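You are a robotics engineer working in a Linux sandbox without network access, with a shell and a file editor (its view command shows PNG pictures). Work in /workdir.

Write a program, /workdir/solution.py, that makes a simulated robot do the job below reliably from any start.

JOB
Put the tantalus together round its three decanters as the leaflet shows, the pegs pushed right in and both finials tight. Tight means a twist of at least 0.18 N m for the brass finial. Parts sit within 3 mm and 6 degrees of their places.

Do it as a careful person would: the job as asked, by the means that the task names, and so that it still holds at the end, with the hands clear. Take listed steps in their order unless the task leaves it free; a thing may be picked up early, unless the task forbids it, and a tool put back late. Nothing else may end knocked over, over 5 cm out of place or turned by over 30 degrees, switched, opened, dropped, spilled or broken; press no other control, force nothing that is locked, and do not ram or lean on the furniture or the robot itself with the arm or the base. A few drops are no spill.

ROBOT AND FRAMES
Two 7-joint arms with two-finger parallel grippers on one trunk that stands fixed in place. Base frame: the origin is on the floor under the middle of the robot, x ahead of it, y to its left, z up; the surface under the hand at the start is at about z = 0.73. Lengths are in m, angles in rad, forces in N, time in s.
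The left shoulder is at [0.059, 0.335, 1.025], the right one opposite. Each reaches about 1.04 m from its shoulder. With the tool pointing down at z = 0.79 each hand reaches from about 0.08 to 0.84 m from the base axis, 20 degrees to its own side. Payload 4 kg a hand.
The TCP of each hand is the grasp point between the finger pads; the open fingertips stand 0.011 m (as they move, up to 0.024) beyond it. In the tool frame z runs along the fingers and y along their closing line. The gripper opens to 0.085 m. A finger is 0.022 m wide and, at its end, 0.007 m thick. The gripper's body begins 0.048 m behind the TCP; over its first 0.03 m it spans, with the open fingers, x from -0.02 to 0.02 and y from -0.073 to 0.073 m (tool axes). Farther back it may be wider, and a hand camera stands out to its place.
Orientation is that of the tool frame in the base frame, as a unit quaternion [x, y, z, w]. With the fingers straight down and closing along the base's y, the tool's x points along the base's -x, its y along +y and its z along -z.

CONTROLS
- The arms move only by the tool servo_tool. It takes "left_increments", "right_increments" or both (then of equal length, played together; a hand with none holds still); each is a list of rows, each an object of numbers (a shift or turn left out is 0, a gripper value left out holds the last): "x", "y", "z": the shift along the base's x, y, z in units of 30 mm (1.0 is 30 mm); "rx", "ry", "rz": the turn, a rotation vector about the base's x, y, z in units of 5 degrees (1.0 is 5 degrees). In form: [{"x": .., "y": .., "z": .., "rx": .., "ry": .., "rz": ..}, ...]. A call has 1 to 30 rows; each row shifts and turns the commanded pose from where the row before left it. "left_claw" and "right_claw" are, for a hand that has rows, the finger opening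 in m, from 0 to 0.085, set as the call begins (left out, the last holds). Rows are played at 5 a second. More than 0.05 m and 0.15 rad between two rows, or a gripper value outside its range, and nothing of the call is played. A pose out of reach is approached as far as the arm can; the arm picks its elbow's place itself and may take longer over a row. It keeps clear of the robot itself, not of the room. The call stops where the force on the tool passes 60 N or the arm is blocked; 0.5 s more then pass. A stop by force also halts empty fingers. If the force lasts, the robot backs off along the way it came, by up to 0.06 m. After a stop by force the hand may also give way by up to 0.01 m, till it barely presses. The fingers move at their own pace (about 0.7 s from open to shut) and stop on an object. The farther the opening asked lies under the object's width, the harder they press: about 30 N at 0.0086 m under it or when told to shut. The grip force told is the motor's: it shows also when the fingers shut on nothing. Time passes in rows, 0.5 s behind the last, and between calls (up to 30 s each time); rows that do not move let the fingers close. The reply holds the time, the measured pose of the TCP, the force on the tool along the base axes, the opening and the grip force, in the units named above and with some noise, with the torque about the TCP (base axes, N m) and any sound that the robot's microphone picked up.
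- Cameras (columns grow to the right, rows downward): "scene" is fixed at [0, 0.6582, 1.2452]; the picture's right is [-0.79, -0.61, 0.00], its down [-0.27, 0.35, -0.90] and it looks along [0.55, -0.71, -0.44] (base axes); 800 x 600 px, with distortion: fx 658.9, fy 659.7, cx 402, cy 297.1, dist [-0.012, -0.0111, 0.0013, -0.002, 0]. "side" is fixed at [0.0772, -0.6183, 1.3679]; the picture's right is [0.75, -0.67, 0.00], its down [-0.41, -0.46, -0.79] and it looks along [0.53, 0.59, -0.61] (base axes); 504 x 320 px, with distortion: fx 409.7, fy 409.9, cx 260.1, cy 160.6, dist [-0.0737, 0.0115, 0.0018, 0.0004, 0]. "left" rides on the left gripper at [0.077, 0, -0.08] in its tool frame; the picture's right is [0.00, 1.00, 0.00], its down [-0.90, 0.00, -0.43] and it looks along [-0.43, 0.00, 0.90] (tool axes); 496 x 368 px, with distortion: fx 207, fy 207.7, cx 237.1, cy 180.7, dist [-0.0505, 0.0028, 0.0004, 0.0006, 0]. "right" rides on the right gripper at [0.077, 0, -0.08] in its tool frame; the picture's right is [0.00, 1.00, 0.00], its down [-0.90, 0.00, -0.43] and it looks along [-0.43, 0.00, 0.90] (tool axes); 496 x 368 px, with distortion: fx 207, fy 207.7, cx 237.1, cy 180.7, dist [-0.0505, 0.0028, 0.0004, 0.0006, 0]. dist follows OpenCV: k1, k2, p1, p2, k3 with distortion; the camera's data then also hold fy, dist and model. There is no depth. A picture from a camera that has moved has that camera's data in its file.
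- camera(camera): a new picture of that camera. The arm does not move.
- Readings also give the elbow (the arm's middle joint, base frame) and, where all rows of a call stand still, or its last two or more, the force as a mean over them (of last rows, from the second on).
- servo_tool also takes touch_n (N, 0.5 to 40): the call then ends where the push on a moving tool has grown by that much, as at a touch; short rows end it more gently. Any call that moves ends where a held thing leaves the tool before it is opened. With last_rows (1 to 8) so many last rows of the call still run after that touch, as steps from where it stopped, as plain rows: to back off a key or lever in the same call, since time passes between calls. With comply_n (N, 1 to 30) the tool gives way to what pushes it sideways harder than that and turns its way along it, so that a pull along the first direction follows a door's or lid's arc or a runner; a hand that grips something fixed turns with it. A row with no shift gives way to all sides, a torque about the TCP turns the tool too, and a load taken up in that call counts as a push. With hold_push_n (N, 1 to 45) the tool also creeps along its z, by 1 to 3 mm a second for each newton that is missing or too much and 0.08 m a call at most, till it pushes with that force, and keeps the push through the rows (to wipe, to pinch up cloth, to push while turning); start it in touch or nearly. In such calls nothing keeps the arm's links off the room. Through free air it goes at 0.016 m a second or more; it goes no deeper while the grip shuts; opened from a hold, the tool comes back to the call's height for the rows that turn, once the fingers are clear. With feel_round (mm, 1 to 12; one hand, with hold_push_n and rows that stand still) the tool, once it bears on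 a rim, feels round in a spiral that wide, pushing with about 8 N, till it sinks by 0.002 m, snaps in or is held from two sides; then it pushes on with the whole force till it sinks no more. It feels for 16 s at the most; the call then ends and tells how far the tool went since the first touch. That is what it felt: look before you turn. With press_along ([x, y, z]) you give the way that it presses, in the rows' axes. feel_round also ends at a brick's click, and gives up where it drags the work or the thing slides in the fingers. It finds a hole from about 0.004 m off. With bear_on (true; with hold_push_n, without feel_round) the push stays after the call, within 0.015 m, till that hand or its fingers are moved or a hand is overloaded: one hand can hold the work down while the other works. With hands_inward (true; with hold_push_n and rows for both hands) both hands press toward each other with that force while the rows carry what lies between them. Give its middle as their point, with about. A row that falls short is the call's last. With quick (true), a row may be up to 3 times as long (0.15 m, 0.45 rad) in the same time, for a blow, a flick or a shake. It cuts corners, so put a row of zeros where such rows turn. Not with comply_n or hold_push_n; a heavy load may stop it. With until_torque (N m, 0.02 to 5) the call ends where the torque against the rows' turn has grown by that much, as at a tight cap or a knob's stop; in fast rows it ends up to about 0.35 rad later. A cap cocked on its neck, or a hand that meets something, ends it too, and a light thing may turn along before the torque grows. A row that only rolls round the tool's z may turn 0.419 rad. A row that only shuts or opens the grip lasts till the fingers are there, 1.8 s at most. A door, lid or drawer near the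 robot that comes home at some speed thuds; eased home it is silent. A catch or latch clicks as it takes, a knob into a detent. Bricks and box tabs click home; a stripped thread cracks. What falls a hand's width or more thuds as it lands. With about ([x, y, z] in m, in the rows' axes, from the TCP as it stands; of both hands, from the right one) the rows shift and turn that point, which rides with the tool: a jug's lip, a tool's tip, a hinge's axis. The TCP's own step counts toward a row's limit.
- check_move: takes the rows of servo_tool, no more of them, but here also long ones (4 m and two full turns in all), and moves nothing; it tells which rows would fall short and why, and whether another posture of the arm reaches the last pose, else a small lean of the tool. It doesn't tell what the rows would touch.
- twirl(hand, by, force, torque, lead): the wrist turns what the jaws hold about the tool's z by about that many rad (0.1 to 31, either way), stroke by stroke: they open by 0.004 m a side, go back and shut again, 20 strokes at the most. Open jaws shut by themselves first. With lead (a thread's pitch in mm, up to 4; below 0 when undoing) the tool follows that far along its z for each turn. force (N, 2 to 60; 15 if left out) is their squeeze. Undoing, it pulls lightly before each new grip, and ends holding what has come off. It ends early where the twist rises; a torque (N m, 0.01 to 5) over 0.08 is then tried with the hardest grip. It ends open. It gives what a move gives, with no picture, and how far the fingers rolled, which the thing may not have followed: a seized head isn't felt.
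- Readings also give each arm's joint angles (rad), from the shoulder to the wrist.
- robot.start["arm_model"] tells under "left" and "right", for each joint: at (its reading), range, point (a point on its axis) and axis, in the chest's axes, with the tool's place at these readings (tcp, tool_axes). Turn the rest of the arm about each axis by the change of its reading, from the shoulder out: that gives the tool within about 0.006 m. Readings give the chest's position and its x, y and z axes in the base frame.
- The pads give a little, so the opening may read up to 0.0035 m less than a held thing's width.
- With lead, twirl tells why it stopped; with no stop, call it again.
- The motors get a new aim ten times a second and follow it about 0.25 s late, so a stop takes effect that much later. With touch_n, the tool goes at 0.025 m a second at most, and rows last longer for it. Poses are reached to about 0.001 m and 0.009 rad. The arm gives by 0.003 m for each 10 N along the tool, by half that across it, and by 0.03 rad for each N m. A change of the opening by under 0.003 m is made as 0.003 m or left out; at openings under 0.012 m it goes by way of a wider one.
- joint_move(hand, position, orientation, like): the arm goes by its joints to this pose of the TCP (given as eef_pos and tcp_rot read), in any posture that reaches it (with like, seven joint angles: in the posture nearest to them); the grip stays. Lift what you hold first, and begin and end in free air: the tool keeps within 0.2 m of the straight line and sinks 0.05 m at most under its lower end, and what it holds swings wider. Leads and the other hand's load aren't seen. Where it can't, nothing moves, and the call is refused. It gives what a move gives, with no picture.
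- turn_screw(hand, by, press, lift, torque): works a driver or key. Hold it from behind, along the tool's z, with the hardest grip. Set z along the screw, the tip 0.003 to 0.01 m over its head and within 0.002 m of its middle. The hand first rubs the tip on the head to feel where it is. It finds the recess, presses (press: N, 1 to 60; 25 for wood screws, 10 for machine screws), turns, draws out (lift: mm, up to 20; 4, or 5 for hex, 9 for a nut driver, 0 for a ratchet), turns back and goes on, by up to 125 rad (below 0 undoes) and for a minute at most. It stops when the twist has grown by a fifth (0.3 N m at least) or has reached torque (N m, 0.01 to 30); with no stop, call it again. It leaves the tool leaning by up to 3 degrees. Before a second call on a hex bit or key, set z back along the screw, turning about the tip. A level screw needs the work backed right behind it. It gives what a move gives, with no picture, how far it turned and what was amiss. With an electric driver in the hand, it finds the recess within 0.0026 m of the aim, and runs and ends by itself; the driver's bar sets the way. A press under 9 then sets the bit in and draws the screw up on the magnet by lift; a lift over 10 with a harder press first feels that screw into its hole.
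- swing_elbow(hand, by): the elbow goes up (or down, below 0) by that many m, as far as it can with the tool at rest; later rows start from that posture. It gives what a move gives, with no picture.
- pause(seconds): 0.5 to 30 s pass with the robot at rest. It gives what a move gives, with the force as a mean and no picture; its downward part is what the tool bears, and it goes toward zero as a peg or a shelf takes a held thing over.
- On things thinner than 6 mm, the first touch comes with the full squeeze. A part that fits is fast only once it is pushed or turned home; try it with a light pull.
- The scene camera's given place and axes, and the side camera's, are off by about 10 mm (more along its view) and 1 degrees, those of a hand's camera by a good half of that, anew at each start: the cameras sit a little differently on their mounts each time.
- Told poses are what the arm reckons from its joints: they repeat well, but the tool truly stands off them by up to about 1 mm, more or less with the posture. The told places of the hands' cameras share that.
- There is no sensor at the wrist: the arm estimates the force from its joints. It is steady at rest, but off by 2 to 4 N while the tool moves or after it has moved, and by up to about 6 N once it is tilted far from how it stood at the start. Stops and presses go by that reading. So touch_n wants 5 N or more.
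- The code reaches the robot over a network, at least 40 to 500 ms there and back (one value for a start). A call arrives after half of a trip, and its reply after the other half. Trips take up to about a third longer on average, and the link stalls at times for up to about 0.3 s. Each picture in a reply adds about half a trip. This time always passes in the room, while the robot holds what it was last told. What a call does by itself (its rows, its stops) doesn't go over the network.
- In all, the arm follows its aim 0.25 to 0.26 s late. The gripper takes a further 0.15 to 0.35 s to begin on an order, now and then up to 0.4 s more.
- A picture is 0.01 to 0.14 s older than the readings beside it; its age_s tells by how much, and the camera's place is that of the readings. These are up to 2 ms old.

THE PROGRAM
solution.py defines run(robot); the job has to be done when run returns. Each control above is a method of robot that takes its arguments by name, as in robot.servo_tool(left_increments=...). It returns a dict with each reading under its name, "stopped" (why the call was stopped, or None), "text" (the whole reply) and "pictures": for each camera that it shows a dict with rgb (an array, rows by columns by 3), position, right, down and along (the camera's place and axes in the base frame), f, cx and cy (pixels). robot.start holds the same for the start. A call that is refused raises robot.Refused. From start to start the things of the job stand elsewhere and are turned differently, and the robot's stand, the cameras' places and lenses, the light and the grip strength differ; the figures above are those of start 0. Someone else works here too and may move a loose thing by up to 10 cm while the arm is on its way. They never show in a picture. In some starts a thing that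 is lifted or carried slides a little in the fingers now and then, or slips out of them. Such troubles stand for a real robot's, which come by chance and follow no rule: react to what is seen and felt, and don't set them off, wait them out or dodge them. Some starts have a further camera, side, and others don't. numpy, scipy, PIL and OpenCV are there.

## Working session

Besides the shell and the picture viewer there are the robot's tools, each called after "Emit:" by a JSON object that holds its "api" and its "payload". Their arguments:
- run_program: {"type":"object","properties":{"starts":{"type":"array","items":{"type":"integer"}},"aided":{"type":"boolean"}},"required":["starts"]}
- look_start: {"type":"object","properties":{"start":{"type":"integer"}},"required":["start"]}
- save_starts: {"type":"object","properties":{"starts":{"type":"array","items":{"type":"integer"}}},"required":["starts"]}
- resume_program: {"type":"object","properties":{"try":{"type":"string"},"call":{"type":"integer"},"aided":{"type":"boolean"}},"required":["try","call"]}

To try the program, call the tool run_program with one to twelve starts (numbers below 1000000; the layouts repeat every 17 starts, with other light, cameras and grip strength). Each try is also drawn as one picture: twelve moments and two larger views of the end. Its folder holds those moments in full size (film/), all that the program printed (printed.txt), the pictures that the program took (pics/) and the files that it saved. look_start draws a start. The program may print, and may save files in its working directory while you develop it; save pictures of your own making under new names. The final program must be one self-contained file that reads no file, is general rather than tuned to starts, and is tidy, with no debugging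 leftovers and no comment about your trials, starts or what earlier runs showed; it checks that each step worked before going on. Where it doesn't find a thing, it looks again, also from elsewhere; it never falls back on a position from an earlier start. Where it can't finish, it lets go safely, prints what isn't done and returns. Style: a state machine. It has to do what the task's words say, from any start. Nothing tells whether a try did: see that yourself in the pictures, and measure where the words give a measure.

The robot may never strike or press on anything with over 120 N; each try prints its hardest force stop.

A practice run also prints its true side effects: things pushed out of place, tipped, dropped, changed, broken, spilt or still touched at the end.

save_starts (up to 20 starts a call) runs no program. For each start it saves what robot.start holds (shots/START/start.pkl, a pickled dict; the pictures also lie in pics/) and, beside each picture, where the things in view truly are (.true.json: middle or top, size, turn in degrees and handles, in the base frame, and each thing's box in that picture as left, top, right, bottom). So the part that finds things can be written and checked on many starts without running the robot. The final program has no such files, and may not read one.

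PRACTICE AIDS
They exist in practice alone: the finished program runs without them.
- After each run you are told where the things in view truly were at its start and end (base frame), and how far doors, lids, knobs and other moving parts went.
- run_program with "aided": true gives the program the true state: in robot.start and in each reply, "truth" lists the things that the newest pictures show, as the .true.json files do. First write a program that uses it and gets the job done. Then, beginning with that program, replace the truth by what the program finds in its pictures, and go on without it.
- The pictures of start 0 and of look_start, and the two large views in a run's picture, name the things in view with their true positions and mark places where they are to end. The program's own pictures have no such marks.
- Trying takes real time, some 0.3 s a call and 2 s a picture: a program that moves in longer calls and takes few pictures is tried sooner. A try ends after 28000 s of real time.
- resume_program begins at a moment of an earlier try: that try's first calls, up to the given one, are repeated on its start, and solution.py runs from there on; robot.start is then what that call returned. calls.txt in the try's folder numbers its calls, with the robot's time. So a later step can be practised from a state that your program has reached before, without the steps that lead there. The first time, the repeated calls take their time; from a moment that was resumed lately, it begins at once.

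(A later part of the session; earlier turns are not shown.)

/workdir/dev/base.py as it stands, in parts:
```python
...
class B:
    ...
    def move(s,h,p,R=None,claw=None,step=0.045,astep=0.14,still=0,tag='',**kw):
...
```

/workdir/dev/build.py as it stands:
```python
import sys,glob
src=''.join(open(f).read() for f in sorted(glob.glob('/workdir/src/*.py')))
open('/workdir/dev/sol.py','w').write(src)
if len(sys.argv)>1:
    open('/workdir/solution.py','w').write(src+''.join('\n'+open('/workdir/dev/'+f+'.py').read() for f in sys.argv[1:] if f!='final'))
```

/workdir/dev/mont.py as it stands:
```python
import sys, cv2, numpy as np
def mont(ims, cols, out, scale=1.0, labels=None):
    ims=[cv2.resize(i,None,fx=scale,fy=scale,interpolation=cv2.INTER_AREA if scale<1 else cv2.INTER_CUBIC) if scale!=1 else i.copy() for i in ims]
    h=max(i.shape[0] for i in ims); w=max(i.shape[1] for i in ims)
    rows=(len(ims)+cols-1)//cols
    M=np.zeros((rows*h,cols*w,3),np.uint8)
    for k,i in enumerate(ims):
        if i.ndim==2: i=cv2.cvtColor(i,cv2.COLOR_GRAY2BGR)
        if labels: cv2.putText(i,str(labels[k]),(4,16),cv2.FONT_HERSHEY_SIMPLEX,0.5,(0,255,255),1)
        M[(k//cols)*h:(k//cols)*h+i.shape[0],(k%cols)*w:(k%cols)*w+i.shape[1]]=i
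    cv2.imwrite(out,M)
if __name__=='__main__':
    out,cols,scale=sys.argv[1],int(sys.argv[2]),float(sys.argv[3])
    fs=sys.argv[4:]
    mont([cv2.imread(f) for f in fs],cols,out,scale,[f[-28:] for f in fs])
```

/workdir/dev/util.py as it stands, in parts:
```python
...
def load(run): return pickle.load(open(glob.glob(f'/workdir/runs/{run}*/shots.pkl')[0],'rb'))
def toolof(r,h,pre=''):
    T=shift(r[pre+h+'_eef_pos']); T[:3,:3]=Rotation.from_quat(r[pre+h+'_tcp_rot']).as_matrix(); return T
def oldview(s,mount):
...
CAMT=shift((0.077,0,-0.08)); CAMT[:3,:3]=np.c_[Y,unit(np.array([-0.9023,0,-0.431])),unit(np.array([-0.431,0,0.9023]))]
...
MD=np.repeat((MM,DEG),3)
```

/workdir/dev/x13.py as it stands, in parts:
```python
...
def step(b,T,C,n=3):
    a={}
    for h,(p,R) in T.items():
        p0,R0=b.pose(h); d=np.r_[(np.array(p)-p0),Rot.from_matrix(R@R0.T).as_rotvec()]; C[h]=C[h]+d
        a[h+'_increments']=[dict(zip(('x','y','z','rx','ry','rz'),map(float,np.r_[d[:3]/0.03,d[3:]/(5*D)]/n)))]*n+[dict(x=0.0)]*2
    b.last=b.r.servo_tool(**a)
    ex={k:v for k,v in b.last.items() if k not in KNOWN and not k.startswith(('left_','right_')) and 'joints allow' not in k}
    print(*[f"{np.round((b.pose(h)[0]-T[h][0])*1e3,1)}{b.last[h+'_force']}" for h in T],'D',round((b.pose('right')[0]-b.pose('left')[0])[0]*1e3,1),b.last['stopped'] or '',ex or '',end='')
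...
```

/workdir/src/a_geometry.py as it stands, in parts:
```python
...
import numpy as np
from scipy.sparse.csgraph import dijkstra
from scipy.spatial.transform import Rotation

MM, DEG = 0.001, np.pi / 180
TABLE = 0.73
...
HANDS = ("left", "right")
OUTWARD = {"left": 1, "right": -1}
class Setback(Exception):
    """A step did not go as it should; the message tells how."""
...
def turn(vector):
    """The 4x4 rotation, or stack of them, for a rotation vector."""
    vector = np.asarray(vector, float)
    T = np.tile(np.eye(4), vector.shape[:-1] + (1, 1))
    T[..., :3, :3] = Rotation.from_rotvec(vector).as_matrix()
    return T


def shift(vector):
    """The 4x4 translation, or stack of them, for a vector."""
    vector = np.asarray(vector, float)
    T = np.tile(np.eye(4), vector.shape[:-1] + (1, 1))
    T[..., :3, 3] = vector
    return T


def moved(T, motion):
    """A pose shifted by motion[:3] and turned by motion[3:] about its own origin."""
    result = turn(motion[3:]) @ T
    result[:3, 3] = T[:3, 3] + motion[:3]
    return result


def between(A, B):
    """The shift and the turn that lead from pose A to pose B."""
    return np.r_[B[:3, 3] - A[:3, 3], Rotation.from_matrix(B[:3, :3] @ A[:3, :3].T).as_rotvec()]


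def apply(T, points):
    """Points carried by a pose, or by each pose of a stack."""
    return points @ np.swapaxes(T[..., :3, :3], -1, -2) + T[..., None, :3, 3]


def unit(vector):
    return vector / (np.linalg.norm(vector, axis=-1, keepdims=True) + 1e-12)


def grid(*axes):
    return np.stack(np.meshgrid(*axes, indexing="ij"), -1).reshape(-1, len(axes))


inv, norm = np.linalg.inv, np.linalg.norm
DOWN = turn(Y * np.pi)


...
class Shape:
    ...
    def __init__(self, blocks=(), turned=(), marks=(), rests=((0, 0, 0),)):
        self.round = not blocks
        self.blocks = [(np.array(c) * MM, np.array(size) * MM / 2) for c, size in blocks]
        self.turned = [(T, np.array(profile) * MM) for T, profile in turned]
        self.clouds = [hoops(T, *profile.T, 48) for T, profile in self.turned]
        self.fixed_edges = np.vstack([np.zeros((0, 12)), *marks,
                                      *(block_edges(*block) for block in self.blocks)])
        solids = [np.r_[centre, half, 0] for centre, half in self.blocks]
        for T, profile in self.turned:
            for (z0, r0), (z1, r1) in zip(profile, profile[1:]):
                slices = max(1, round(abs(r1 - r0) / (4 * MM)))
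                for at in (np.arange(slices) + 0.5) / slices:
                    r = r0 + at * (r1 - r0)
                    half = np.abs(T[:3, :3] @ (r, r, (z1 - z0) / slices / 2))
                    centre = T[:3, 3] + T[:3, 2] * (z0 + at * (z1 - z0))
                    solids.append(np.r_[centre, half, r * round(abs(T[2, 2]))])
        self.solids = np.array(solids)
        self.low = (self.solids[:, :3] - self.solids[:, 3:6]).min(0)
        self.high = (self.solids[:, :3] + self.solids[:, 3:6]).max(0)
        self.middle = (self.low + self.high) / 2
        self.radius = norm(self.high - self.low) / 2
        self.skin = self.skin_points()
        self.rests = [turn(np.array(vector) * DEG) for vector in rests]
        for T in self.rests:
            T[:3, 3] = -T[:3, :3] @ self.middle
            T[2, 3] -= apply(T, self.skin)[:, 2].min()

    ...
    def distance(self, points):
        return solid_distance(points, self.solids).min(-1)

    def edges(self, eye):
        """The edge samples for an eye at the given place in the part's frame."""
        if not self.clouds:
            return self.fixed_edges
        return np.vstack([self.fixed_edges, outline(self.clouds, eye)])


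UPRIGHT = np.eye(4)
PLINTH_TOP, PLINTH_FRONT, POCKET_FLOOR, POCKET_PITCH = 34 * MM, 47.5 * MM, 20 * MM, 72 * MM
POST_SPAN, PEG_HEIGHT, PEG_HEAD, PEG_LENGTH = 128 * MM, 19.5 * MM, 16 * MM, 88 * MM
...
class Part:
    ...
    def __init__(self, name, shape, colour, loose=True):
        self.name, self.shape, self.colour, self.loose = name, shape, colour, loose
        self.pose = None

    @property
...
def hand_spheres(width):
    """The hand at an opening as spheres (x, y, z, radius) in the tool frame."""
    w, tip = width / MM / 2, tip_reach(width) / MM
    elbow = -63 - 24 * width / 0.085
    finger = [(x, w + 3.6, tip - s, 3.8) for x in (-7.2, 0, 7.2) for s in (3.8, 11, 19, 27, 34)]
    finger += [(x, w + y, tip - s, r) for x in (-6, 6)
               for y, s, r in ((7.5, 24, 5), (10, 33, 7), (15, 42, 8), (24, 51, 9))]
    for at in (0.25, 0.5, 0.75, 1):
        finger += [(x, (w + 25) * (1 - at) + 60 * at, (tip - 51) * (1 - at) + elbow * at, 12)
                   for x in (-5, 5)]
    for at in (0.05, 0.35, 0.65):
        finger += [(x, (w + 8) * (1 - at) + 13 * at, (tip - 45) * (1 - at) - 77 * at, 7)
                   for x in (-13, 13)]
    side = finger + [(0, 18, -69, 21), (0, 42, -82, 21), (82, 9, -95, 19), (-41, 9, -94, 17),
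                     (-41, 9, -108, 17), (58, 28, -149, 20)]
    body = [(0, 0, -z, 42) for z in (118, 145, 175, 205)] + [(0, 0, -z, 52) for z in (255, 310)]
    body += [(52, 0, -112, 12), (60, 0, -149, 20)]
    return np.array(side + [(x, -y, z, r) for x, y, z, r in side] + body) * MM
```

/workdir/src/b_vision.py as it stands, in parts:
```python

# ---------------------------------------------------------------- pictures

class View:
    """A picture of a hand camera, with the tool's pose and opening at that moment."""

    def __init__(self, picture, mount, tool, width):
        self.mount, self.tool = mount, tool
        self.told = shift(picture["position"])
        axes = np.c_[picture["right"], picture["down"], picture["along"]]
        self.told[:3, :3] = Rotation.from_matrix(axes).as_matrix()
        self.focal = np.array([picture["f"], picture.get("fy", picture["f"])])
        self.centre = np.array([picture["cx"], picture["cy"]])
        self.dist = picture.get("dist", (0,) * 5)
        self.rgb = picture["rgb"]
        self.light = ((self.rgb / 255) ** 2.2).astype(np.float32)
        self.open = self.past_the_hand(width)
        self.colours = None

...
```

View /workdir/view/a.png

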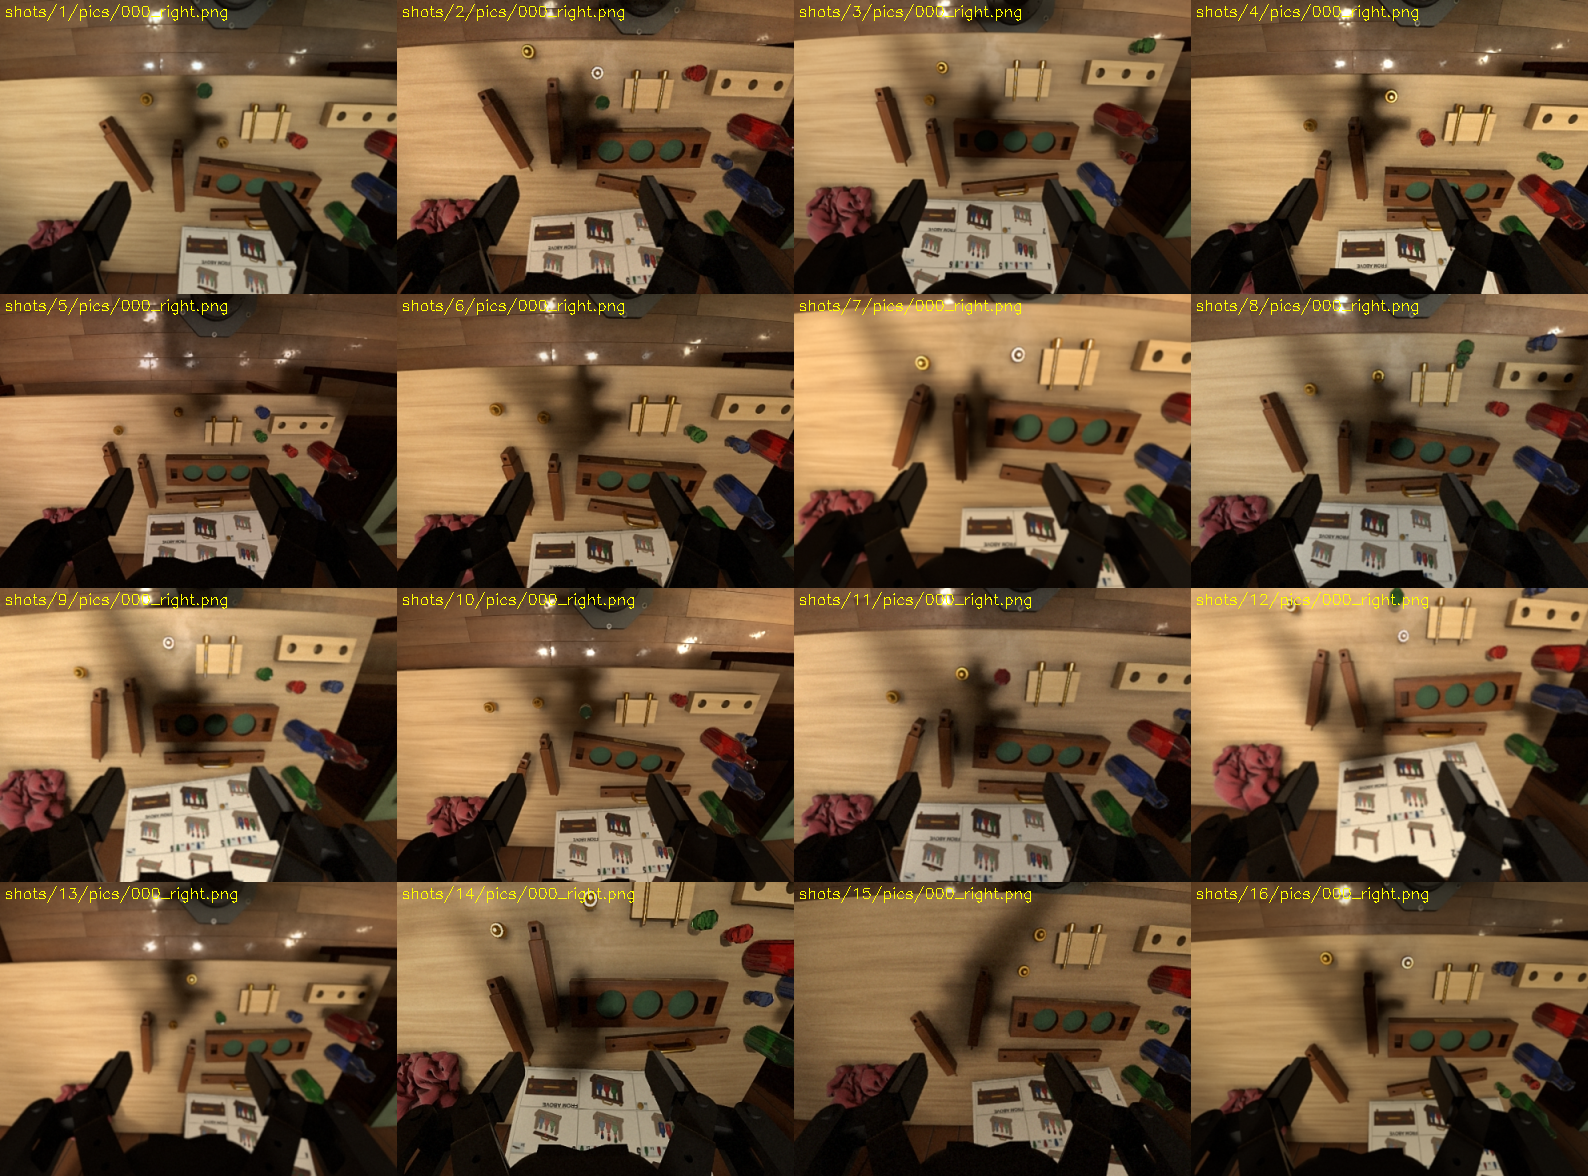

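```bash
cd /workdir && cat > src/d_paths.py <<'E'


# ---------------------------------------------------------------- reach and paths

SHOULDER, UPPER_ARM, FOREARM, WRIST = np.array([0.06, 0.335, 1.025]), 0.4208, 0.3143, 0.3095
BERTH = 20 * MM


def posture(hand, tools):
    """For tool poses: the way from shoulder to wrist, and the wrist's bend and twist."""
    span = tools[..., :3, 3] - WRIST * tools[..., :3, 2] - SHOULDER * (1, OUTWARD[hand], 1)
    length, along = norm(span, axis=-1, keepdims=True), unit(span)
    up = Z + 0.2 * OUTWARD[hand] * Y
    up = unit(up - along * (along @ up)[..., None])
    cos = np.clip((FOREARM ** 2 + length ** 2 - UPPER_ARM ** 2) / (2 * FOREARM * length), -1, 1)
    forearm = along * cos - up * np.sqrt(1 - cos ** 2)
    x, y, z = np.einsum("...ij,...i->j...", tools[..., :3, :3], forearm)
    return span, np.arccos(z.clip(-1, 1)), np.arctan2(-y, -x) % (2 * np.pi)


def leeway(hand, tools):
    """How well the arm reaches tool poses: 1 is with ease, below 0 not at all."""
    span, bend, twist = posture(hand, tools)
    length = norm(span, axis=-1)
    return np.minimum(1, np.min([(0.728 - length) / 0.06, (length - 0.29) / 0.06,
                                 (1.98 - bend) / 0.2, (bend - 0.4) / 0.3,
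                                 (168 * DEG - abs(twist - np.pi)) / (20 * DEG)], axis=0))


def to_poses(states):
    """Tool poses for states: a place, a lean about two axes and a heading."""
    lean = states[..., 3:] * (1, 1, 0)
    return shift(states[..., :3]) @ turn(states[..., 5:] * Z) @ turn(lean) @ DOWN


def to_states(hand, tools):
    """The states of tool poses, with the heading counted within the wrist's range of twist."""
    up = -tools[..., :3, 2]
    lean = unit(np.cross(Z, up)) * np.arccos(up[..., 2:].clip(-1, 1))
    level = turn(-lean) @ tools @ DOWN
    heading = np.arctan2(level[..., 1, 0], level[..., 0, 0])
    span, _, twist = posture(hand, tools)
    about = np.arctan2(span[..., 1], span[..., 0]) + twist
    heading = heading + 2 * np.pi * np.round((about - heading) / (2 * np.pi))
    lean = np.einsum("...ij,...i->...j", level[..., :3, :3], lean)
    return np.concatenate([tools[..., :3, 3], lean[..., :2], heading[..., None]], -1)


def gaps(spheres, tools, obstacles, table=True):
    """For each tool pose, the least gap between the spheres it carries and what is around."""
    centres = apply(tools, spheres[:, :3])
    radii = np.broadcast_to(spheres[:, 3], centres.shape[:-1])
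    least = np.minimum(centres[..., 2] - TABLE - radii if table else np.inf * (radii + 1), 0.05)
    for part in obstacles:
        local = apply(inv(part.pose), centres) - part.shape.middle
        near = (np.abs(local) - part.shape.half).max(-1) - radii < least.min(-1, keepdims=True)
        if near.any():
            gap = part.shape.distance(local[near] + part.shape.middle) - radii[near]
            least[near] = np.minimum(least[near], gap)
    return least.min(-1)


def stride(steps):
    """How far any point of the hand moves, roughly, for differences of states."""
    return norm(steps[..., :3], axis=-1) + 0.15 * norm(steps[..., 3:], axis=-1)


def waypoints(hand, start, goal):
    """States that a path between two states may go by."""
    places = [grid((0.3, 0.42, 0.54), np.arange(-0.45, 0.46, 0.15), (0.9, 1.0, 1.1))]
    for end in (start, goal, (start + goal) / 2):
        inward = unit((SHOULDER * (1, OUTWARD[hand], 1) - end[:3]) * (1, 1, 0))
        offsets = grid((0, 0.08, 0.18), (0, 0.03, 0.07, 0.12, 0.18, 0.25))
        places.append(end[:3] + offsets @ [inward, Z])
        places.append(end[:3] - np.outer((0.04, 0.1), to_poses(end)[:3, 2]))
    turns = [start[3:], goal[3:], start[3:] * Z, goal[3:] * Z, (start[3:] + goal[3:]) / 2]
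    turns = np.array(turns)[np.unique(np.round(np.array(turns) * 8), axis=0, return_index=True)[1]]
    return np.array([np.r_[place, way] for place in np.vstack(places) for way in turns])


def find_path(hand, start, goal, spheres, obstacles):
    """The states at the corners of a quick, clear path between two tool poses, or None."""
    ends = to_states(hand, np.array([start, goal]))
    end_gaps = gaps(spheres, to_poses(ends), obstacles)
    least_leeway = min(leeway(hand, start) - 0.02, 0)

    def allowed(states):
        tools = to_poses(states)
        wanted = (end_gaps - 1.5 * MM + 0.2 * stride(states[:, None] - ends)).min(1)
        fine = leeway(hand, tools) >= least_leeway
        fine[fine] = gaps(spheres, tools[fine], obstacles) >= np.minimum(wanted, BERTH)[fine]
        return fine

    def joined(a, b):
        states = np.linspace(a, b, int(stride(b - a) / (12 * MM)) + 3)
        return allowed(states[2::5]).all() and allowed(states).all()

    if joined(*ends):
        return ends
    if not allowed(ends[1:]).all():
        return None
    nodes = waypoints(hand, *ends)
    nodes = np.vstack([ends, nodes[allowed(nodes)]])
    steps = nodes[:, None] - nodes
    costs = np.hypot(norm(steps[..., :3], axis=-1), 0.25 * norm(steps[..., 3:], axis=-1)) + 0.1
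    np.fill_diagonal(costs, 0)
    spent, came_from = {0: 0.0}, {}
    offers = np.full(costs.shape, np.inf)
    offers[0, 2:] = costs[0, 2:] + 1.3 * costs[2:, 1]
    for _ in range(1500):
        i, j = np.unravel_index(offers.argmin(), offers.shape)
        if np.isinf(offers[i, j]):
            break
        offers[i, j] = np.inf
        if joined(nodes[i], nodes[j]):
            spent[j], came_from[j] = spent[i] + costs[i, j], i
            offers[j] = spent[j] + costs[j] + 1.3 * costs[:, 1]
            offers[:, list(spent)] = np.inf
            if j == 1:
                path = [1]
                while path[0]:
                    path.insert(0, came_from[path[0]])
                return nodes[path]
    return None
E
cat > src/f_robot.py <<'E'


# ---------------------------------------------------------------- the robot

ROW_UNITS = np.repeat((30 * MM, 5 * DEG), 3)
OPEN = 0.085


def to_rows(poses):
    steps = (between(a, b) / ROW_UNITS for a, b in zip(poses, poses[1:]))
    return [dict(zip(("x", "y", "z", "rx", "ry", "rz"), map(float, step))) for step in steps]


def straight(start, goal, step):
    """Poses along the straight way to a goal, at most a step apart."""
    motion = between(start, goal)
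    count = int(max(norm(motion[:3]) / step, norm(motion[3:]) / min(0.12, 6 * step))) + 1
    return [moved(start, motion * (k + 1) / count) for k in range(count)]


class Arm:
    """One arm: its last readings, its camera and the part that it holds."""

    def __init__(self, hand, start):
        self.hand = hand
        self.load = self.grip = None
        self.read(start)
        self.mount = np.eye(4)
        self.camera_in_tool = inv(self.pose) @ camera_pose(start["pictures"][hand])

    def read(self, reply):
        self.pose = shift(reply[self.hand + "_eef_pos"])
        self.pose[:3, :3] = Rotation.from_quat(reply[self.hand + "_tcp_rot"]).as_matrix()
        self.width = reply[self.hand + "_width"]
        self.force = np.array(reply.get(self.hand + "_mean force", reply[self.hand + "_force"]))
        if self.load:
            self.load.pose = self.pose @ inv(self.grip)

    def spheres(self, opening=None):
        """What moves with the tool: the hand, also at a new opening, and its load."""
        spheres = [hand_spheres(width) for width in (self.width, opening) if width is not None]
        if self.load:
            spheres.append(self.load.shape.spheres(self.grip))
        return np.vstack(spheres)


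class Rig:
    """Both arms, moved along lists of tool poses."""

    def __init__(self, robot):
        self.robot = robot
        self.arms = {hand: Arm(hand, robot.start) for hand in HANDS}

    def other(self, arm):
        return self.arms[HANDS[1 - HANDS.index(arm.hand)]]

    def call(self, control, **arguments):
        """Use a control and take its readings in; gives the reply."""
        try:
            reply = getattr(self.robot, control)(**arguments)
        except self.robot.Refused as refusal:
            raise Setback(f"{control} was refused: {refusal}") from refusal
        for arm in self.arms.values():
            arm.read(reply)
        for arm in self.arms.values():
            if arm.load and ("left the tool" in (reply["stopped"] or "") or arm.width < 4 * MM):
                lost, arm.load = arm.load, None
                lost.sure = False
                raise Setback(f"the {lost.name} slipped out of the fingers")
        return reply

    def play(self, paths, claw=None, still=2, **options):
        """Move arms through equally long lists of poses; tells whether a touch ended the move."""
        rows = {arm: to_rows([arm.pose, *poses]) + [{"x": 0.0}] * still for arm, poses in paths.items()}
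        for first in range(0, max(map(len, rows.values())), 30):
            for arm in rows:
                options[arm.hand + "_increments"] = rows[arm][first:first + 30]
                if claw is not None:
                    options[arm.hand + "_claw"] = float(np.clip(claw, 0, OPEN))
            stopped = self.call("servo_tool", **options)["stopped"]
            if stopped and "as much as was asked" in stopped:
                return True
            if stopped:
                raise Setback(stopped)
        return False

    def slide(self, arm, goal, step=15 * MM, **options):
        """Go straight to a tool pose; tells whether a touch ended the move."""
        return self.play({arm: straight(arm.pose, goal, step)}, **options)

    def settle(self, arm, goal, within=0.4 * MM):
        """Go to a near tool pose in free air, correcting for what the joints fall short by."""
        for _ in range(4):
            if stride(between(arm.pose, goal) * (1, 1, 1, 0.4, 0.4, 0.4)) < 1.5 * within:
                break
            self.slide(arm, goal)

    def set_claw(self, arm, opening):
        self.play({arm: []}, claw=opening, still=5)

    def can_follow(self, arm, path):
        """Whether the robot itself finds that the arm gets along a path of states."""
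        states = [np.linspace(a, b, 30 // (len(path) - 1) + 1)[1:] for a, b in zip(path, path[1:])]
        rows = to_rows([arm.pose, *to_poses(np.vstack(states))])
        try:
            reply = self.robot.check_move(**{arm.hand + "_increments": rows})
        except self.robot.Refused:
            return False
        return not any("would fall short" in key for key in reply)

    def follow(self, arm, path, claw=None):
        """Travel along a path of states, easing into each corner."""
        step = (30 if arm.load else 42) * MM
        poses = []
        for a, b in zip(path, path[1:]):
            count = int(max(norm(b[:3] - a[:3]) / step, norm(b[3:] - a[3:]) / 0.135)) + 1
            shares = np.r_[0.5:count, count, count] / count
            poses += list(to_poses(a + np.outer(shares, b - a)))
        self.play({arm: poses}, claw=claw, still=1)
        if stride(between(arm.pose, poses[-1])) > 6 * MM:
            self.slide(arm, poses[-1])
        if stride(between(arm.pose, poses[-1])) > 6 * MM:
            raise Setback(f"the {arm.hand} arm fell short of its goal")

    def look(self, arm):
        picture = self.robot.camera(camera=arm.hand)["pictures"][arm.hand]
        arm.pose = camera_pose(picture) @ inv(arm.camera_in_tool)
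        if arm.load:
            arm.load.pose = arm.pose @ inv(arm.grip)
        return View(picture, arm.mount, arm.pose, arm.width)
E
python3 - <<'E'
import re
p='/workdir/src/b_vision.py'; s=open(p).read()
s=s.replace('''class View:
''','''def camera_pose(picture):
    pose = shift(picture["position"])
    axes = np.c_[picture["right"], picture["down"], picture["along"]]
    pose[:3, :3] = Rotation.from_matrix(axes).as_matrix()
    return pose


class View:
''',1)
s=s.replace('''        self.mount, self.tool = mount, tool
        self.told = shift(picture["position"])
        axes = np.c_[picture["right"], picture["down"], picture["along"]]
        self.told[:3, :3] = Rotation.from_matrix(axes).as_matrix()
''','''        self.told, self.mount, self.tool = camera_pose(picture), mount, tool
''')
open(p,'w').write(s)
p='/workdir/src/a_geometry.py'; s=open(p).read()
s=s.replace("from scipy.sparse.csgraph import dijkstra\n","")
s=s.replace('''        self.middle = (self.low + self.high) / 2
        self.radius = norm(self.high - self.low) / 2
''','''        self.middle, self.half = (self.low + self.high) / 2, (self.high - self.low) / 2
''')
s=s.replace('''    def edges(self, eye):''','''    def spheres(self, frame=UPRIGHT):
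        """The skin as spheres of no size, in a frame that is given in the part's own."""
        return np.c_[apply(inv(frame), self.skin), np.zeros(len(self.skin))]

    def edges(self, eye):''')
s=s.replace("UPRIGHT = np.eye(4)\n","").replace("DOWN = turn(Y * np.pi)\n","UPRIGHT, DOWN = np.eye(4), turn(Y * np.pi)\n")
s=s.replace('''    side = finger + [(0, 18, -69, 21),''','''    side = finger + [(14, 13, -57, 8), (-14, 13, -57, 8), (0, 18, -69, 21),''')
s=s.replace("        self.pose = None\n","        self.pose, self.sure = None, False\n")
open(p,'w').write(s)
E
cat > dev/survey1.py <<'E'
import pickle
def run(robot):
    rig=Rig(robot); shots=[]
    cam=robot.camera
    class R:
        Refused=robot.Refused; start=robot.start; servo_tool=staticmethod(robot.servo_tool); check_move=staticmethod(robot.check_move)
        @staticmethod
        def camera(camera):
            r=cam(camera=camera); p=dict(r['pictures'][camera]); p['cam']=camera; p['truth']=r.get('truth'); p['r_'+camera+'_width']=rig.arms[camera].width; p['camt']=rig.arms[camera].camera_in_tool; shots.append(p); return r
        @staticmethod
        def servo_tool(**k):
            R.last=robot.servo_tool(**k); return R.last
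    rig.robot=R
    def go(h,T,tag=''):
        arm=rig.arms[h]; path=find_path(h,arm.pose,T,arm.spheres(),OB)
        if path is None: print(h,tag,'no path',leeway(h,T)); return False
        if not rig.can_follow(arm,path): print(h,tag,'cannot follow'); return False
        try: rig.follow(arm,path)
        except Setback as e: print(h,tag,e); return False
        q=R.last[h+'_joint angles']; _,b,t=posture(h,arm.pose)
        LOG.append((h,T,q,R.last[h+'_elbow'],arm.pose,R.last['time']))
        return True
    OB=[]; LOG=[]
    def P(x,y,z,psi,lean=0): return to_poses(np.array([x,y,z,0,lean*DEG,psi*DEG]))
    truth={}
    for t in robot.start['truth']: truth[t['name']]=t
    pl=np.array(truth['tantalus plinth']['centre'])
    go('right',P(0.3,-0.42,1.05,-70),'park')
    for h in HANDS:
        s=OUTWARD[h]
        for x,y,psi in ((0.45,0.15,10),(0.62,0.22,20),(0.5,0.38,90),(0.55,0.05,90),(0.5,0.18,180),(0.52,0.17,260)):
            if go(h,P(x,s*y,1.02,s*psi),(x,y,psi)): rig.look(rig.arms[h]); shots[-1]['tag']='survey'
        for dx,dy,z,psi,lean in ((-0.03,0,0.9,250,0),(-0.05,0.06,0.9,170,0),(-0.03,0.03,0.9,80,0),(-0.06,0,0.86,0,-30)):
            if go(h,P(min(pl[0]+dx,0.6),pl[1]+s*dy,z,s*psi,lean),(dx,dy,psi)): rig.look(rig.arms[h]); shots[-1]['tag']='cal'
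        go(h,P(0.4,s*0.1,1.0,0),'up')
        go(h,P(0.3,s*0.42,1.05,s*70),'park')
    print('time',R.last['time'])
    pickle.dump(shots,open('shots.pkl','wb')); pickle.dump(LOG,open('log.pkl','wb'))
E
python3 dev/build.py survey1 && cd dev && python3 - <<'E'
from util import *
s=pickle.load(open('/workdir/shots/0/start.pkl','rb'))
for h in HANDS:
    a=Arm(h,s); print(a.camera_in_tool.round(4).tolist()); print([np.round(x/DEG) for x in posture(h,a.pose)[1:]],np.array(s[h+'_joint angles'])/DEG,to_states(h,a.pose),leeway(h,a.pose))
    T=to_poses(np.array([.5,.1,.9,.2,.3,2.])); print(to_states(h,T))
    t=time.time(); print(find_path(h,a.pose,T,a.spheres(),[]),time.time()-t)
for n in range(1,17,5):
    s=pickle.load(open(f'/workdir/shots/{n}/start.pkl','rb')); print(Arm('left',s).camera_in_tool.round(4).tolist(), s['pictures']['left']['f'],s['pictures']['left']['rgb'].shape)
E
```

```text
[[-0.0015, -0.9029, -0.4299, 0.0788], [1.0, -0.0016, -0.0002, 0.0002], [-0.0005, -0.4299, 0.9029, -0.0803], [0.0, 0.0, 0.0, 1.0]]
[np.float64(81.0), np.float64(34.0)] [ -6.3   15.7  -38.79  86.69   9.91  81.07 147.08] [0.43 0.17 1.07 0.   0.   0.  ] 1.0
[0.5 0.1 0.9 0.2 0.3 2. ]
[[0.43 0.17 1.07 0.   0.   0.  ]
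 [0.5  0.1  0.9  0.2  0.3  2.  ]] 0.0010585784912109375
[[-0.0006, -0.9027, -0.4302, 0.0775], [1.0, -0.001, 0.0009, -0.0002], [-0.0012, -0.4302, 0.9027, -0.0799], [0.0, 0.0, 0.0, 1.0]]
[np.float64(81.0), np.float64(323.0)] [ -0.52  21.03 -40.91  81.88  13.69  82.1  139.69] [ 0.44 -0.13  1.07  0.    0.    6.28] 1.0
[0.5 0.1 0.9 0.2 0.3 2. ]
None 0.0010941028594970703
[[-0.0003, -0.9032, -0.4293, 0.0786], [1.0, -0.0, -0.0005, 0.0002], [0.0004, -0.4293, 0.9032, -0.0801], [0.0, 0.0, 0.0, 1.0]] 207.0 (368, 496, 3)
[[0.0011, -0.9027, -0.4303, 0.0789], [1.0, 0.0009, 0.0007, 0.0002], [-0.0003, -0.4303, 0.9027, -0.08], [0.0, 0.0, 0.0, 1.0]] 207.0 (368, 496, 3)
[[-0.0012, -0.9027, -0.4302, 0.0789], [1.0, -0.0006, -0.0015, 0.0003], [0.0011, -0.4302, 0.9027, -0.08], [0.0, 0.0, 0.0, 1.0]] 207.0 (368, 496, 3)
[[0.0012, -0.9027, -0.4302, 0.0788], [1.0, 0.0005, 0.0018, 0.0003], [-0.0014, -0.4302, 0.9027, -0.08], [0.0, 0.0, 0.0, 1.0]] 207.0 (368, 496, 3)
```

```bash
cd /workdir && sed -i "s/p\['camt'\]=rig.arms\[camera\].camera_in_tool;/p['camt']=rig.arms[camera].camera_in_tool; p['read']=rig.arms[camera].pose;/" dev/survey1.py && python3 dev/build.py survey1
```

```text
(no output)
```

Emit:
{"api": "run_program", "payload": {"starts": [0,5], "aided": true}}

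```text
start 0: the program ran to its end; ended at 79 s after 70 calls; force stops 0; side effects: none; picture: runs/016_start0/film.png
truly, at the start (base frame, m): tantalus plinth middle [0.528, -0.004, 0.747], turned -93.0 degrees; green decanter middle [0.776, 0.291, 0.797], turned 141.0 degrees; green stopper middle [0.478, 0.292, 0.756], turned -23.0 degrees; red decanter middle [0.447, 0.221, 0.797], turned 5.0 degrees; red stopper middle [0.435, 0.129, 0.756], turned 125.0 degrees; blue decanter middle [0.587, 0.226, 0.797], turned 90.0 degrees; blue stopper middle [0.38, 0.078, 0.756], turned 15.0 degrees; locking bar middle [0.679, -0.031, 0.759], turned -90.0 degrees; end post middle [0.481, -0.217, 0.753], turned 81.0 degrees; brass peg middle [0.385, 0.018, 0.746], turned 90.0 degrees; end post middle [0.597, -0.295, 0.753], turned 86.0 degrees; brass peg middle [0.385, -0.038, 0.746], turned 90.0 degrees; brass finial middle [0.336, -0.087, 0.743], turned -168.0 degrees; brass finial middle [0.397, -0.115, 0.743], turned -85.0 degrees
truly, at the end (base frame, m): tantalus plinth middle [0.528, -0.004, 0.747], turned -93.0 degrees; green decanter middle [0.776, 0.291, 0.797], turned 141.0 degrees; green stopper middle [0.478, 0.292, 0.756], turned -23.0 degrees; red decanter middle [0.447, 0.221, 0.797], turned 5.0 degrees; red stopper middle [0.435, 0.129, 0.756], turned 125.0 degrees; blue decanter middle [0.587, 0.226, 0.797], turned 90.0 degrees; blue stopper middle [0.38, 0.078, 0.756], turned 15.0 degrees; locking bar middle [0.679, -0.031, 0.759], turned -90.0 degrees; end post middle [0.481, -0.217, 0.753], turned 81.0 degrees; brass peg middle [0.385, 0.018, 0.746], turned 90.0 degrees; end post middle [0.597, -0.295, 0.753], turned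 86.0 degrees; brass peg middle [0.385, -0.038, 0.746], turned 90.0 degrees; brass finial middle [0.336, -0.087, 0.743], turned -168.0 degrees; brass finial middle [0.397, -0.115, 0.743], turned -85.0 degrees
time 79.2

start 5: the program ran to its end; ended at 79 s after 70 calls; force stops 0; side effects: none; picture: runs/016_start5/film.png
truly, at the start (base frame, m): tantalus plinth middle [0.664, -0.072, 0.747], turned -90.0 degrees; green decanter middle [0.715, 0.146, 0.797], turned 8.0 degrees; green stopper middle [0.542, 0.039, 0.756], turned -131.0 degrees; red decanter middle [0.599, 0.236, 0.797], turned 122.0 degrees; red stopper middle [0.59, 0.136, 0.756], turned 45.0 degrees; blue decanter middle [0.775, 0.229, 0.797], turned 95.0 degrees; blue stopper middle [0.476, 0.032, 0.756], turned 112.0 degrees; locking bar middle [0.78, -0.09, 0.759], turned -87.0 degrees; end post middle [0.715, -0.282, 0.753], turned 96.0 degrees; brass peg middle [0.535, -0.032, 0.746], turned 90.0 degrees; end post middle [0.675, -0.377, 0.753], turned 95.0 degrees; brass peg middle [0.535, -0.088, 0.746], turned 90.0 degrees; brass finial middle [0.481, -0.182, 0.743], turned 59.0 degrees; brass finial middle [0.532, -0.351, 0.743], turned -12.0 degrees
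truly, at the end (base frame, m): tantalus plinth middle [0.664, -0.072, 0.747], turned -90.0 degrees; green decanter middle [0.715, 0.146, 0.797], turned 8.0 degrees; green stopper middle [0.542, 0.039, 0.756], turned -131.0 degrees; red decanter middle [0.599, 0.236, 0.797], turned 122.0 degrees; red stopper middle [0.59, 0.136, 0.756], turned 45.0 degrees; blue decanter middle [0.775, 0.229, 0.797], turned 95.0 degrees; blue stopper middle [0.476, 0.032, 0.756], turned 112.0 degrees; locking bar middle [0.78, -0.09, 0.759], turned -87.0 degrees; end post middle [0.715, -0.282, 0.753], turned 96.0 degrees; brass peg middle [0.535, -0.032, 0.746], turned 90.0 degrees; end post middle [0.675, -0.377, 0.753], turned 95.0 degrees; brass peg middle [0.535, -0.088, 0.746], turned 90.0 degrees; brass finial middle [0.481, -0.182, 0.743], turned 59.0 degrees; brass finial middle [0.532, -0.351, 0.743], turned -12.0 degrees
time 79.4
```

```bash
ls /workdir/runs
```

```text
002_start0
003_start0
004_start0
005_start0
006_start0
007_start0
008_start0
009_start0
010_start0
011_start0
012_start0
013_start0
014_start0
015_start0
016_start0
016_start5
```

```bash
cd /workdir && ls -l --time-style=full-iso runs/016_start0 runs/016_start5 | cut -c30- && cd dev && cat > t5.py <<'E'
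from util import *
for st in (0,5):
    S=pickle.load(open(f'/workdir/runs/016_start{st}/shots.pkl','rb')); L=pickle.load(open(f'/workdir/runs/016_start{st}/log.pkl','rb'))
    for s in S[::2]: print(s['cam'],(between(UPRIGHT,inv(CAMT)@inv(s['read'])@camera_pose(s))/MD).round(2), (inv(s['read'])@camera_pose(s))[:3,3]*1e3,s['age_s'])
    for h,T,q,el,P,t in L:
        _,b,tw=posture(h,P); print(h[0],t,(between(T,P)/MD).round(1),'bend',round(b/DEG),round(q[5]/DEG),'twist',round(tw/DEG),round(180-OUTWARD[h]*q[6]/DEG), (np.array(q)/DEG).round())
    break
S=pickle.load(open(f'/workdir/runs/016_start5/shots.pkl','rb'))
mont([s['rgb'][...,::-1].copy() for s in S],5,'../view/a.png',0.64)
E
python3 t5.py
```

```text
1372 1970-01-01 00:00:00.000000000 +0000 calls.txt
4096 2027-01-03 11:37:43.316831880 +0000 film
3080 1970-01-01 00:00:00.000000000 +0000 film.png
0933 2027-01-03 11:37:36.009361161 +0000 log.pkl
4096 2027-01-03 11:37:31.829273841 +0000 pics
  10 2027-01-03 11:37:35.988831571 +0000 printed.txt
8832 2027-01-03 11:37:36.000831572 +0000 shots.pkl
6777 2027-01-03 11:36:22.201034169 +0000 solution.py



1372 1970-01-01 00:00:00.000000000 +0000 calls.txt
4096 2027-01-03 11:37:43.512831888 +0000 film
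7231 1970-01-01 00:00:00.000000000 +0000 film.png
0933 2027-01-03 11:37:36.432831590 +0000 log.pkl
4096 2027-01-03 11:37:32.043293674 +0000 pics
  10 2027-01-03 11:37:36.416831589 +0000 printed.txt
7115 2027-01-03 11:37:36.428831590 +0000 shots.pkl
6777 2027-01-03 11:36:22.264828461 +0000 solution.py
left [ 0.19 -1.77 -0.85  0.05  0.01  0.01] [ 78.96   0.19 -80.  ] 0.018
left [ 0.61 -1.28 -0.82  0.09 -0.1   0.17] [ 78.51   0.61 -80.19] 0.024
left [ 0.15 -1.7  -0.75 -0.02 -0.01 -0.01] [ 78.86   0.15 -79.94] 0.026
left [ 0.32 -1.6  -0.69  0.05 -0.06  0.1 ] [ 78.74   0.32 -79.93] 0.043
left [ 0.08 -1.61 -0.97  0.03  0.01  0.12] [ 78.87   0.08 -80.18] 0.033
right [ 0.22 -0.52 -0.06  0.02 -0.02  0.04] [ 77.5    0.22 -79.83] 0.041
right [-0.29 -0.37 -0.23  0.07 -0.04  0.04] [ 77.44  -0.29 -80.05] 0.037
right [-0.08 -0.16 -0.18  0.07 -0.02  0.05] [ 77.22  -0.08 -80.09] 0.046
right [ 0.12 -0.23 -0.29  0.05 -0.02  0.08] [ 77.33   0.12 -80.16] 0.022
right [-0.28 -0.35 -0.1   0.07  0.03  0.02] [ 77.36  -0.28 -79.94] 0.046
r 3.3 [ 0.   0.1  0.4 -0.   0.2 -0. ] bend 77 75 twist 291 313 [-35.  -6. -13. 111.  -1.  75. 133.]
l 4.9 [ 0.5  0.1 -0.1 -0.   0.  -0. ] bend 73 74 twist 45 47 [ -0.  22. -36.  89.  13.  74. 133.]
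l 7.3 [-0.4  0.   0.1  0.1  0.1 -0.2] bend 86 87 twist 38 42 [ -2.  41. -29.  56.  18.  87. 138.]
l 10.7 [-0.5  0.   0.5 -0.1 -0.1  0.2] bend 74 73 twist 95 88 [-17.  21. -15.  87.   5.  73.  92.]
l 13.7 [-0.1 -0.3  0.3 -0.  -0.   0.2] bend 85 85 twist 126 127 [ 21.  38. -18.  59.  11.  85.  53.]
l 17.5 [-0.5  0.7  0.8 -0.2 -0.1 -0.3] bend 75 74 twist 208 197 [ 20.  22.   2.  83.  -1.  74. -17.]
l 21.3 [ 0.3  0.  -0.8 -0.1 -0.1  0.3] bend 77 76 twist 289 272 [ 31.  26.  19.  79.  -8.  76. -92.]
l 23.9 [ 0.2 -0.5  0.7 -0.1  0.1  0. ] bend 65 65 twist 295 280 [  44.   40.   13.   77.   -9.   65. -100.]
l 27.5 [ 0.4 -0.3  0.1  0.2 -0.1 -0.2] bend 59 58 twist 213 207 [ 29.  34.  -7.  88.   5.  58. -27.]
l 31.3 [-0.7 -0.2  0.4 -0.1  0.1  0.2] bend 63 64 twist 123 131 [ 18.  41. -29.  80.  21.  64.  49.]
l 35.0 [-0.1  0.  -0.1  0.  -0.1  0. ] bend 35 42 twist 106 111 [ 34.  36. -27. 109.  71.  42.  69.]
l 37.5 [-0.8  0.5  0.5  0.1 -0.1 -0.1] bend 69 73 twist 44 58 [ -6.  27. -59.  94.  25.  73. 122.]
l 40.8 [ 0.2  0.1  0.2 -0.3  0.1 -0.1] bend 76 75 twist 68 43 [-58.  -7. -32. 111.  -4.  75. 137.]
r 43.6 [ 0.   0.4  0.   0.2 -0.1  0.1] bend 73 74 twist 315 312 [ -3.  22. -39.  89.  14.  74. 132.]
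r 46.0 [-0.1 -0.6 -0.3  0.2  0.2 -0. ] bend 86 87 twist 322 317 [ -3.  41. -32.  56.  20.  87. 137.]
r 49.4 [ 0.3  0.1 -0.1 -0.4  0.1  0.2] bend 74 74 twist 264 270 [-18.  21. -17.  87.   7.  74.  90.]
r 52.4 [-0.5  0.1 -0.5 -0.1 -0.2  0.2] bend 84 85 twist 234 233 [ 20.  38. -20.  59.  12.  85.  53.]
r 56.2 [-0.1  0.7  0.8  0.2 -0.2 -0.1] bend 75 74 twist 151 161 [ 19.  22.  -0.  83.  -0.  74. -19.]
r 59.8 [ 1.3 -0.4 -0.2 -0.   0.3 -0. ] bend 78 77 twist 72 87 [ 29.  26.  17.  78.  -7.  77. -93.]
r 62.2 [ 0.  -0.7 -0.5  0.   0.3 -0.3] bend 64 64 twist 66 80 [  43.   39.   12.   78.   -8.   64. -100.]
r 66.0 [0.2 0.1 0.1 0.1 0.  0.3] bend 59 58 twist 148 153 [ 27.  34.  -9.  89.   6.  58. -27.]
r 69.7 [ 0.1  0.1 -0.4 -0.1 -0.2 -0.3] bend 62 64 twist 237 229 [ 17.  41. -31.  81.  22.  64.  49.]
r 73.5 [ 0.5  0.6  0.5 -0.2  0.3  0.4] bend 34 42 twist 256 250 [ 32.  36. -29. 110.  71.  42.  70.]
r 76.0 [-0.1 -0.4 -0.2 -0.  -0.2  0.2] bend 68 73 twist 316 301 [ -7.  28. -62.  95.  26.  73. 121.]
r 79.2 [-0.6 -0.4 -0.6  0.   0.  -0.4] bend 76 75 twist 291 319 [-67.  -7. -40. 111.  -5.  75. 139.]
```

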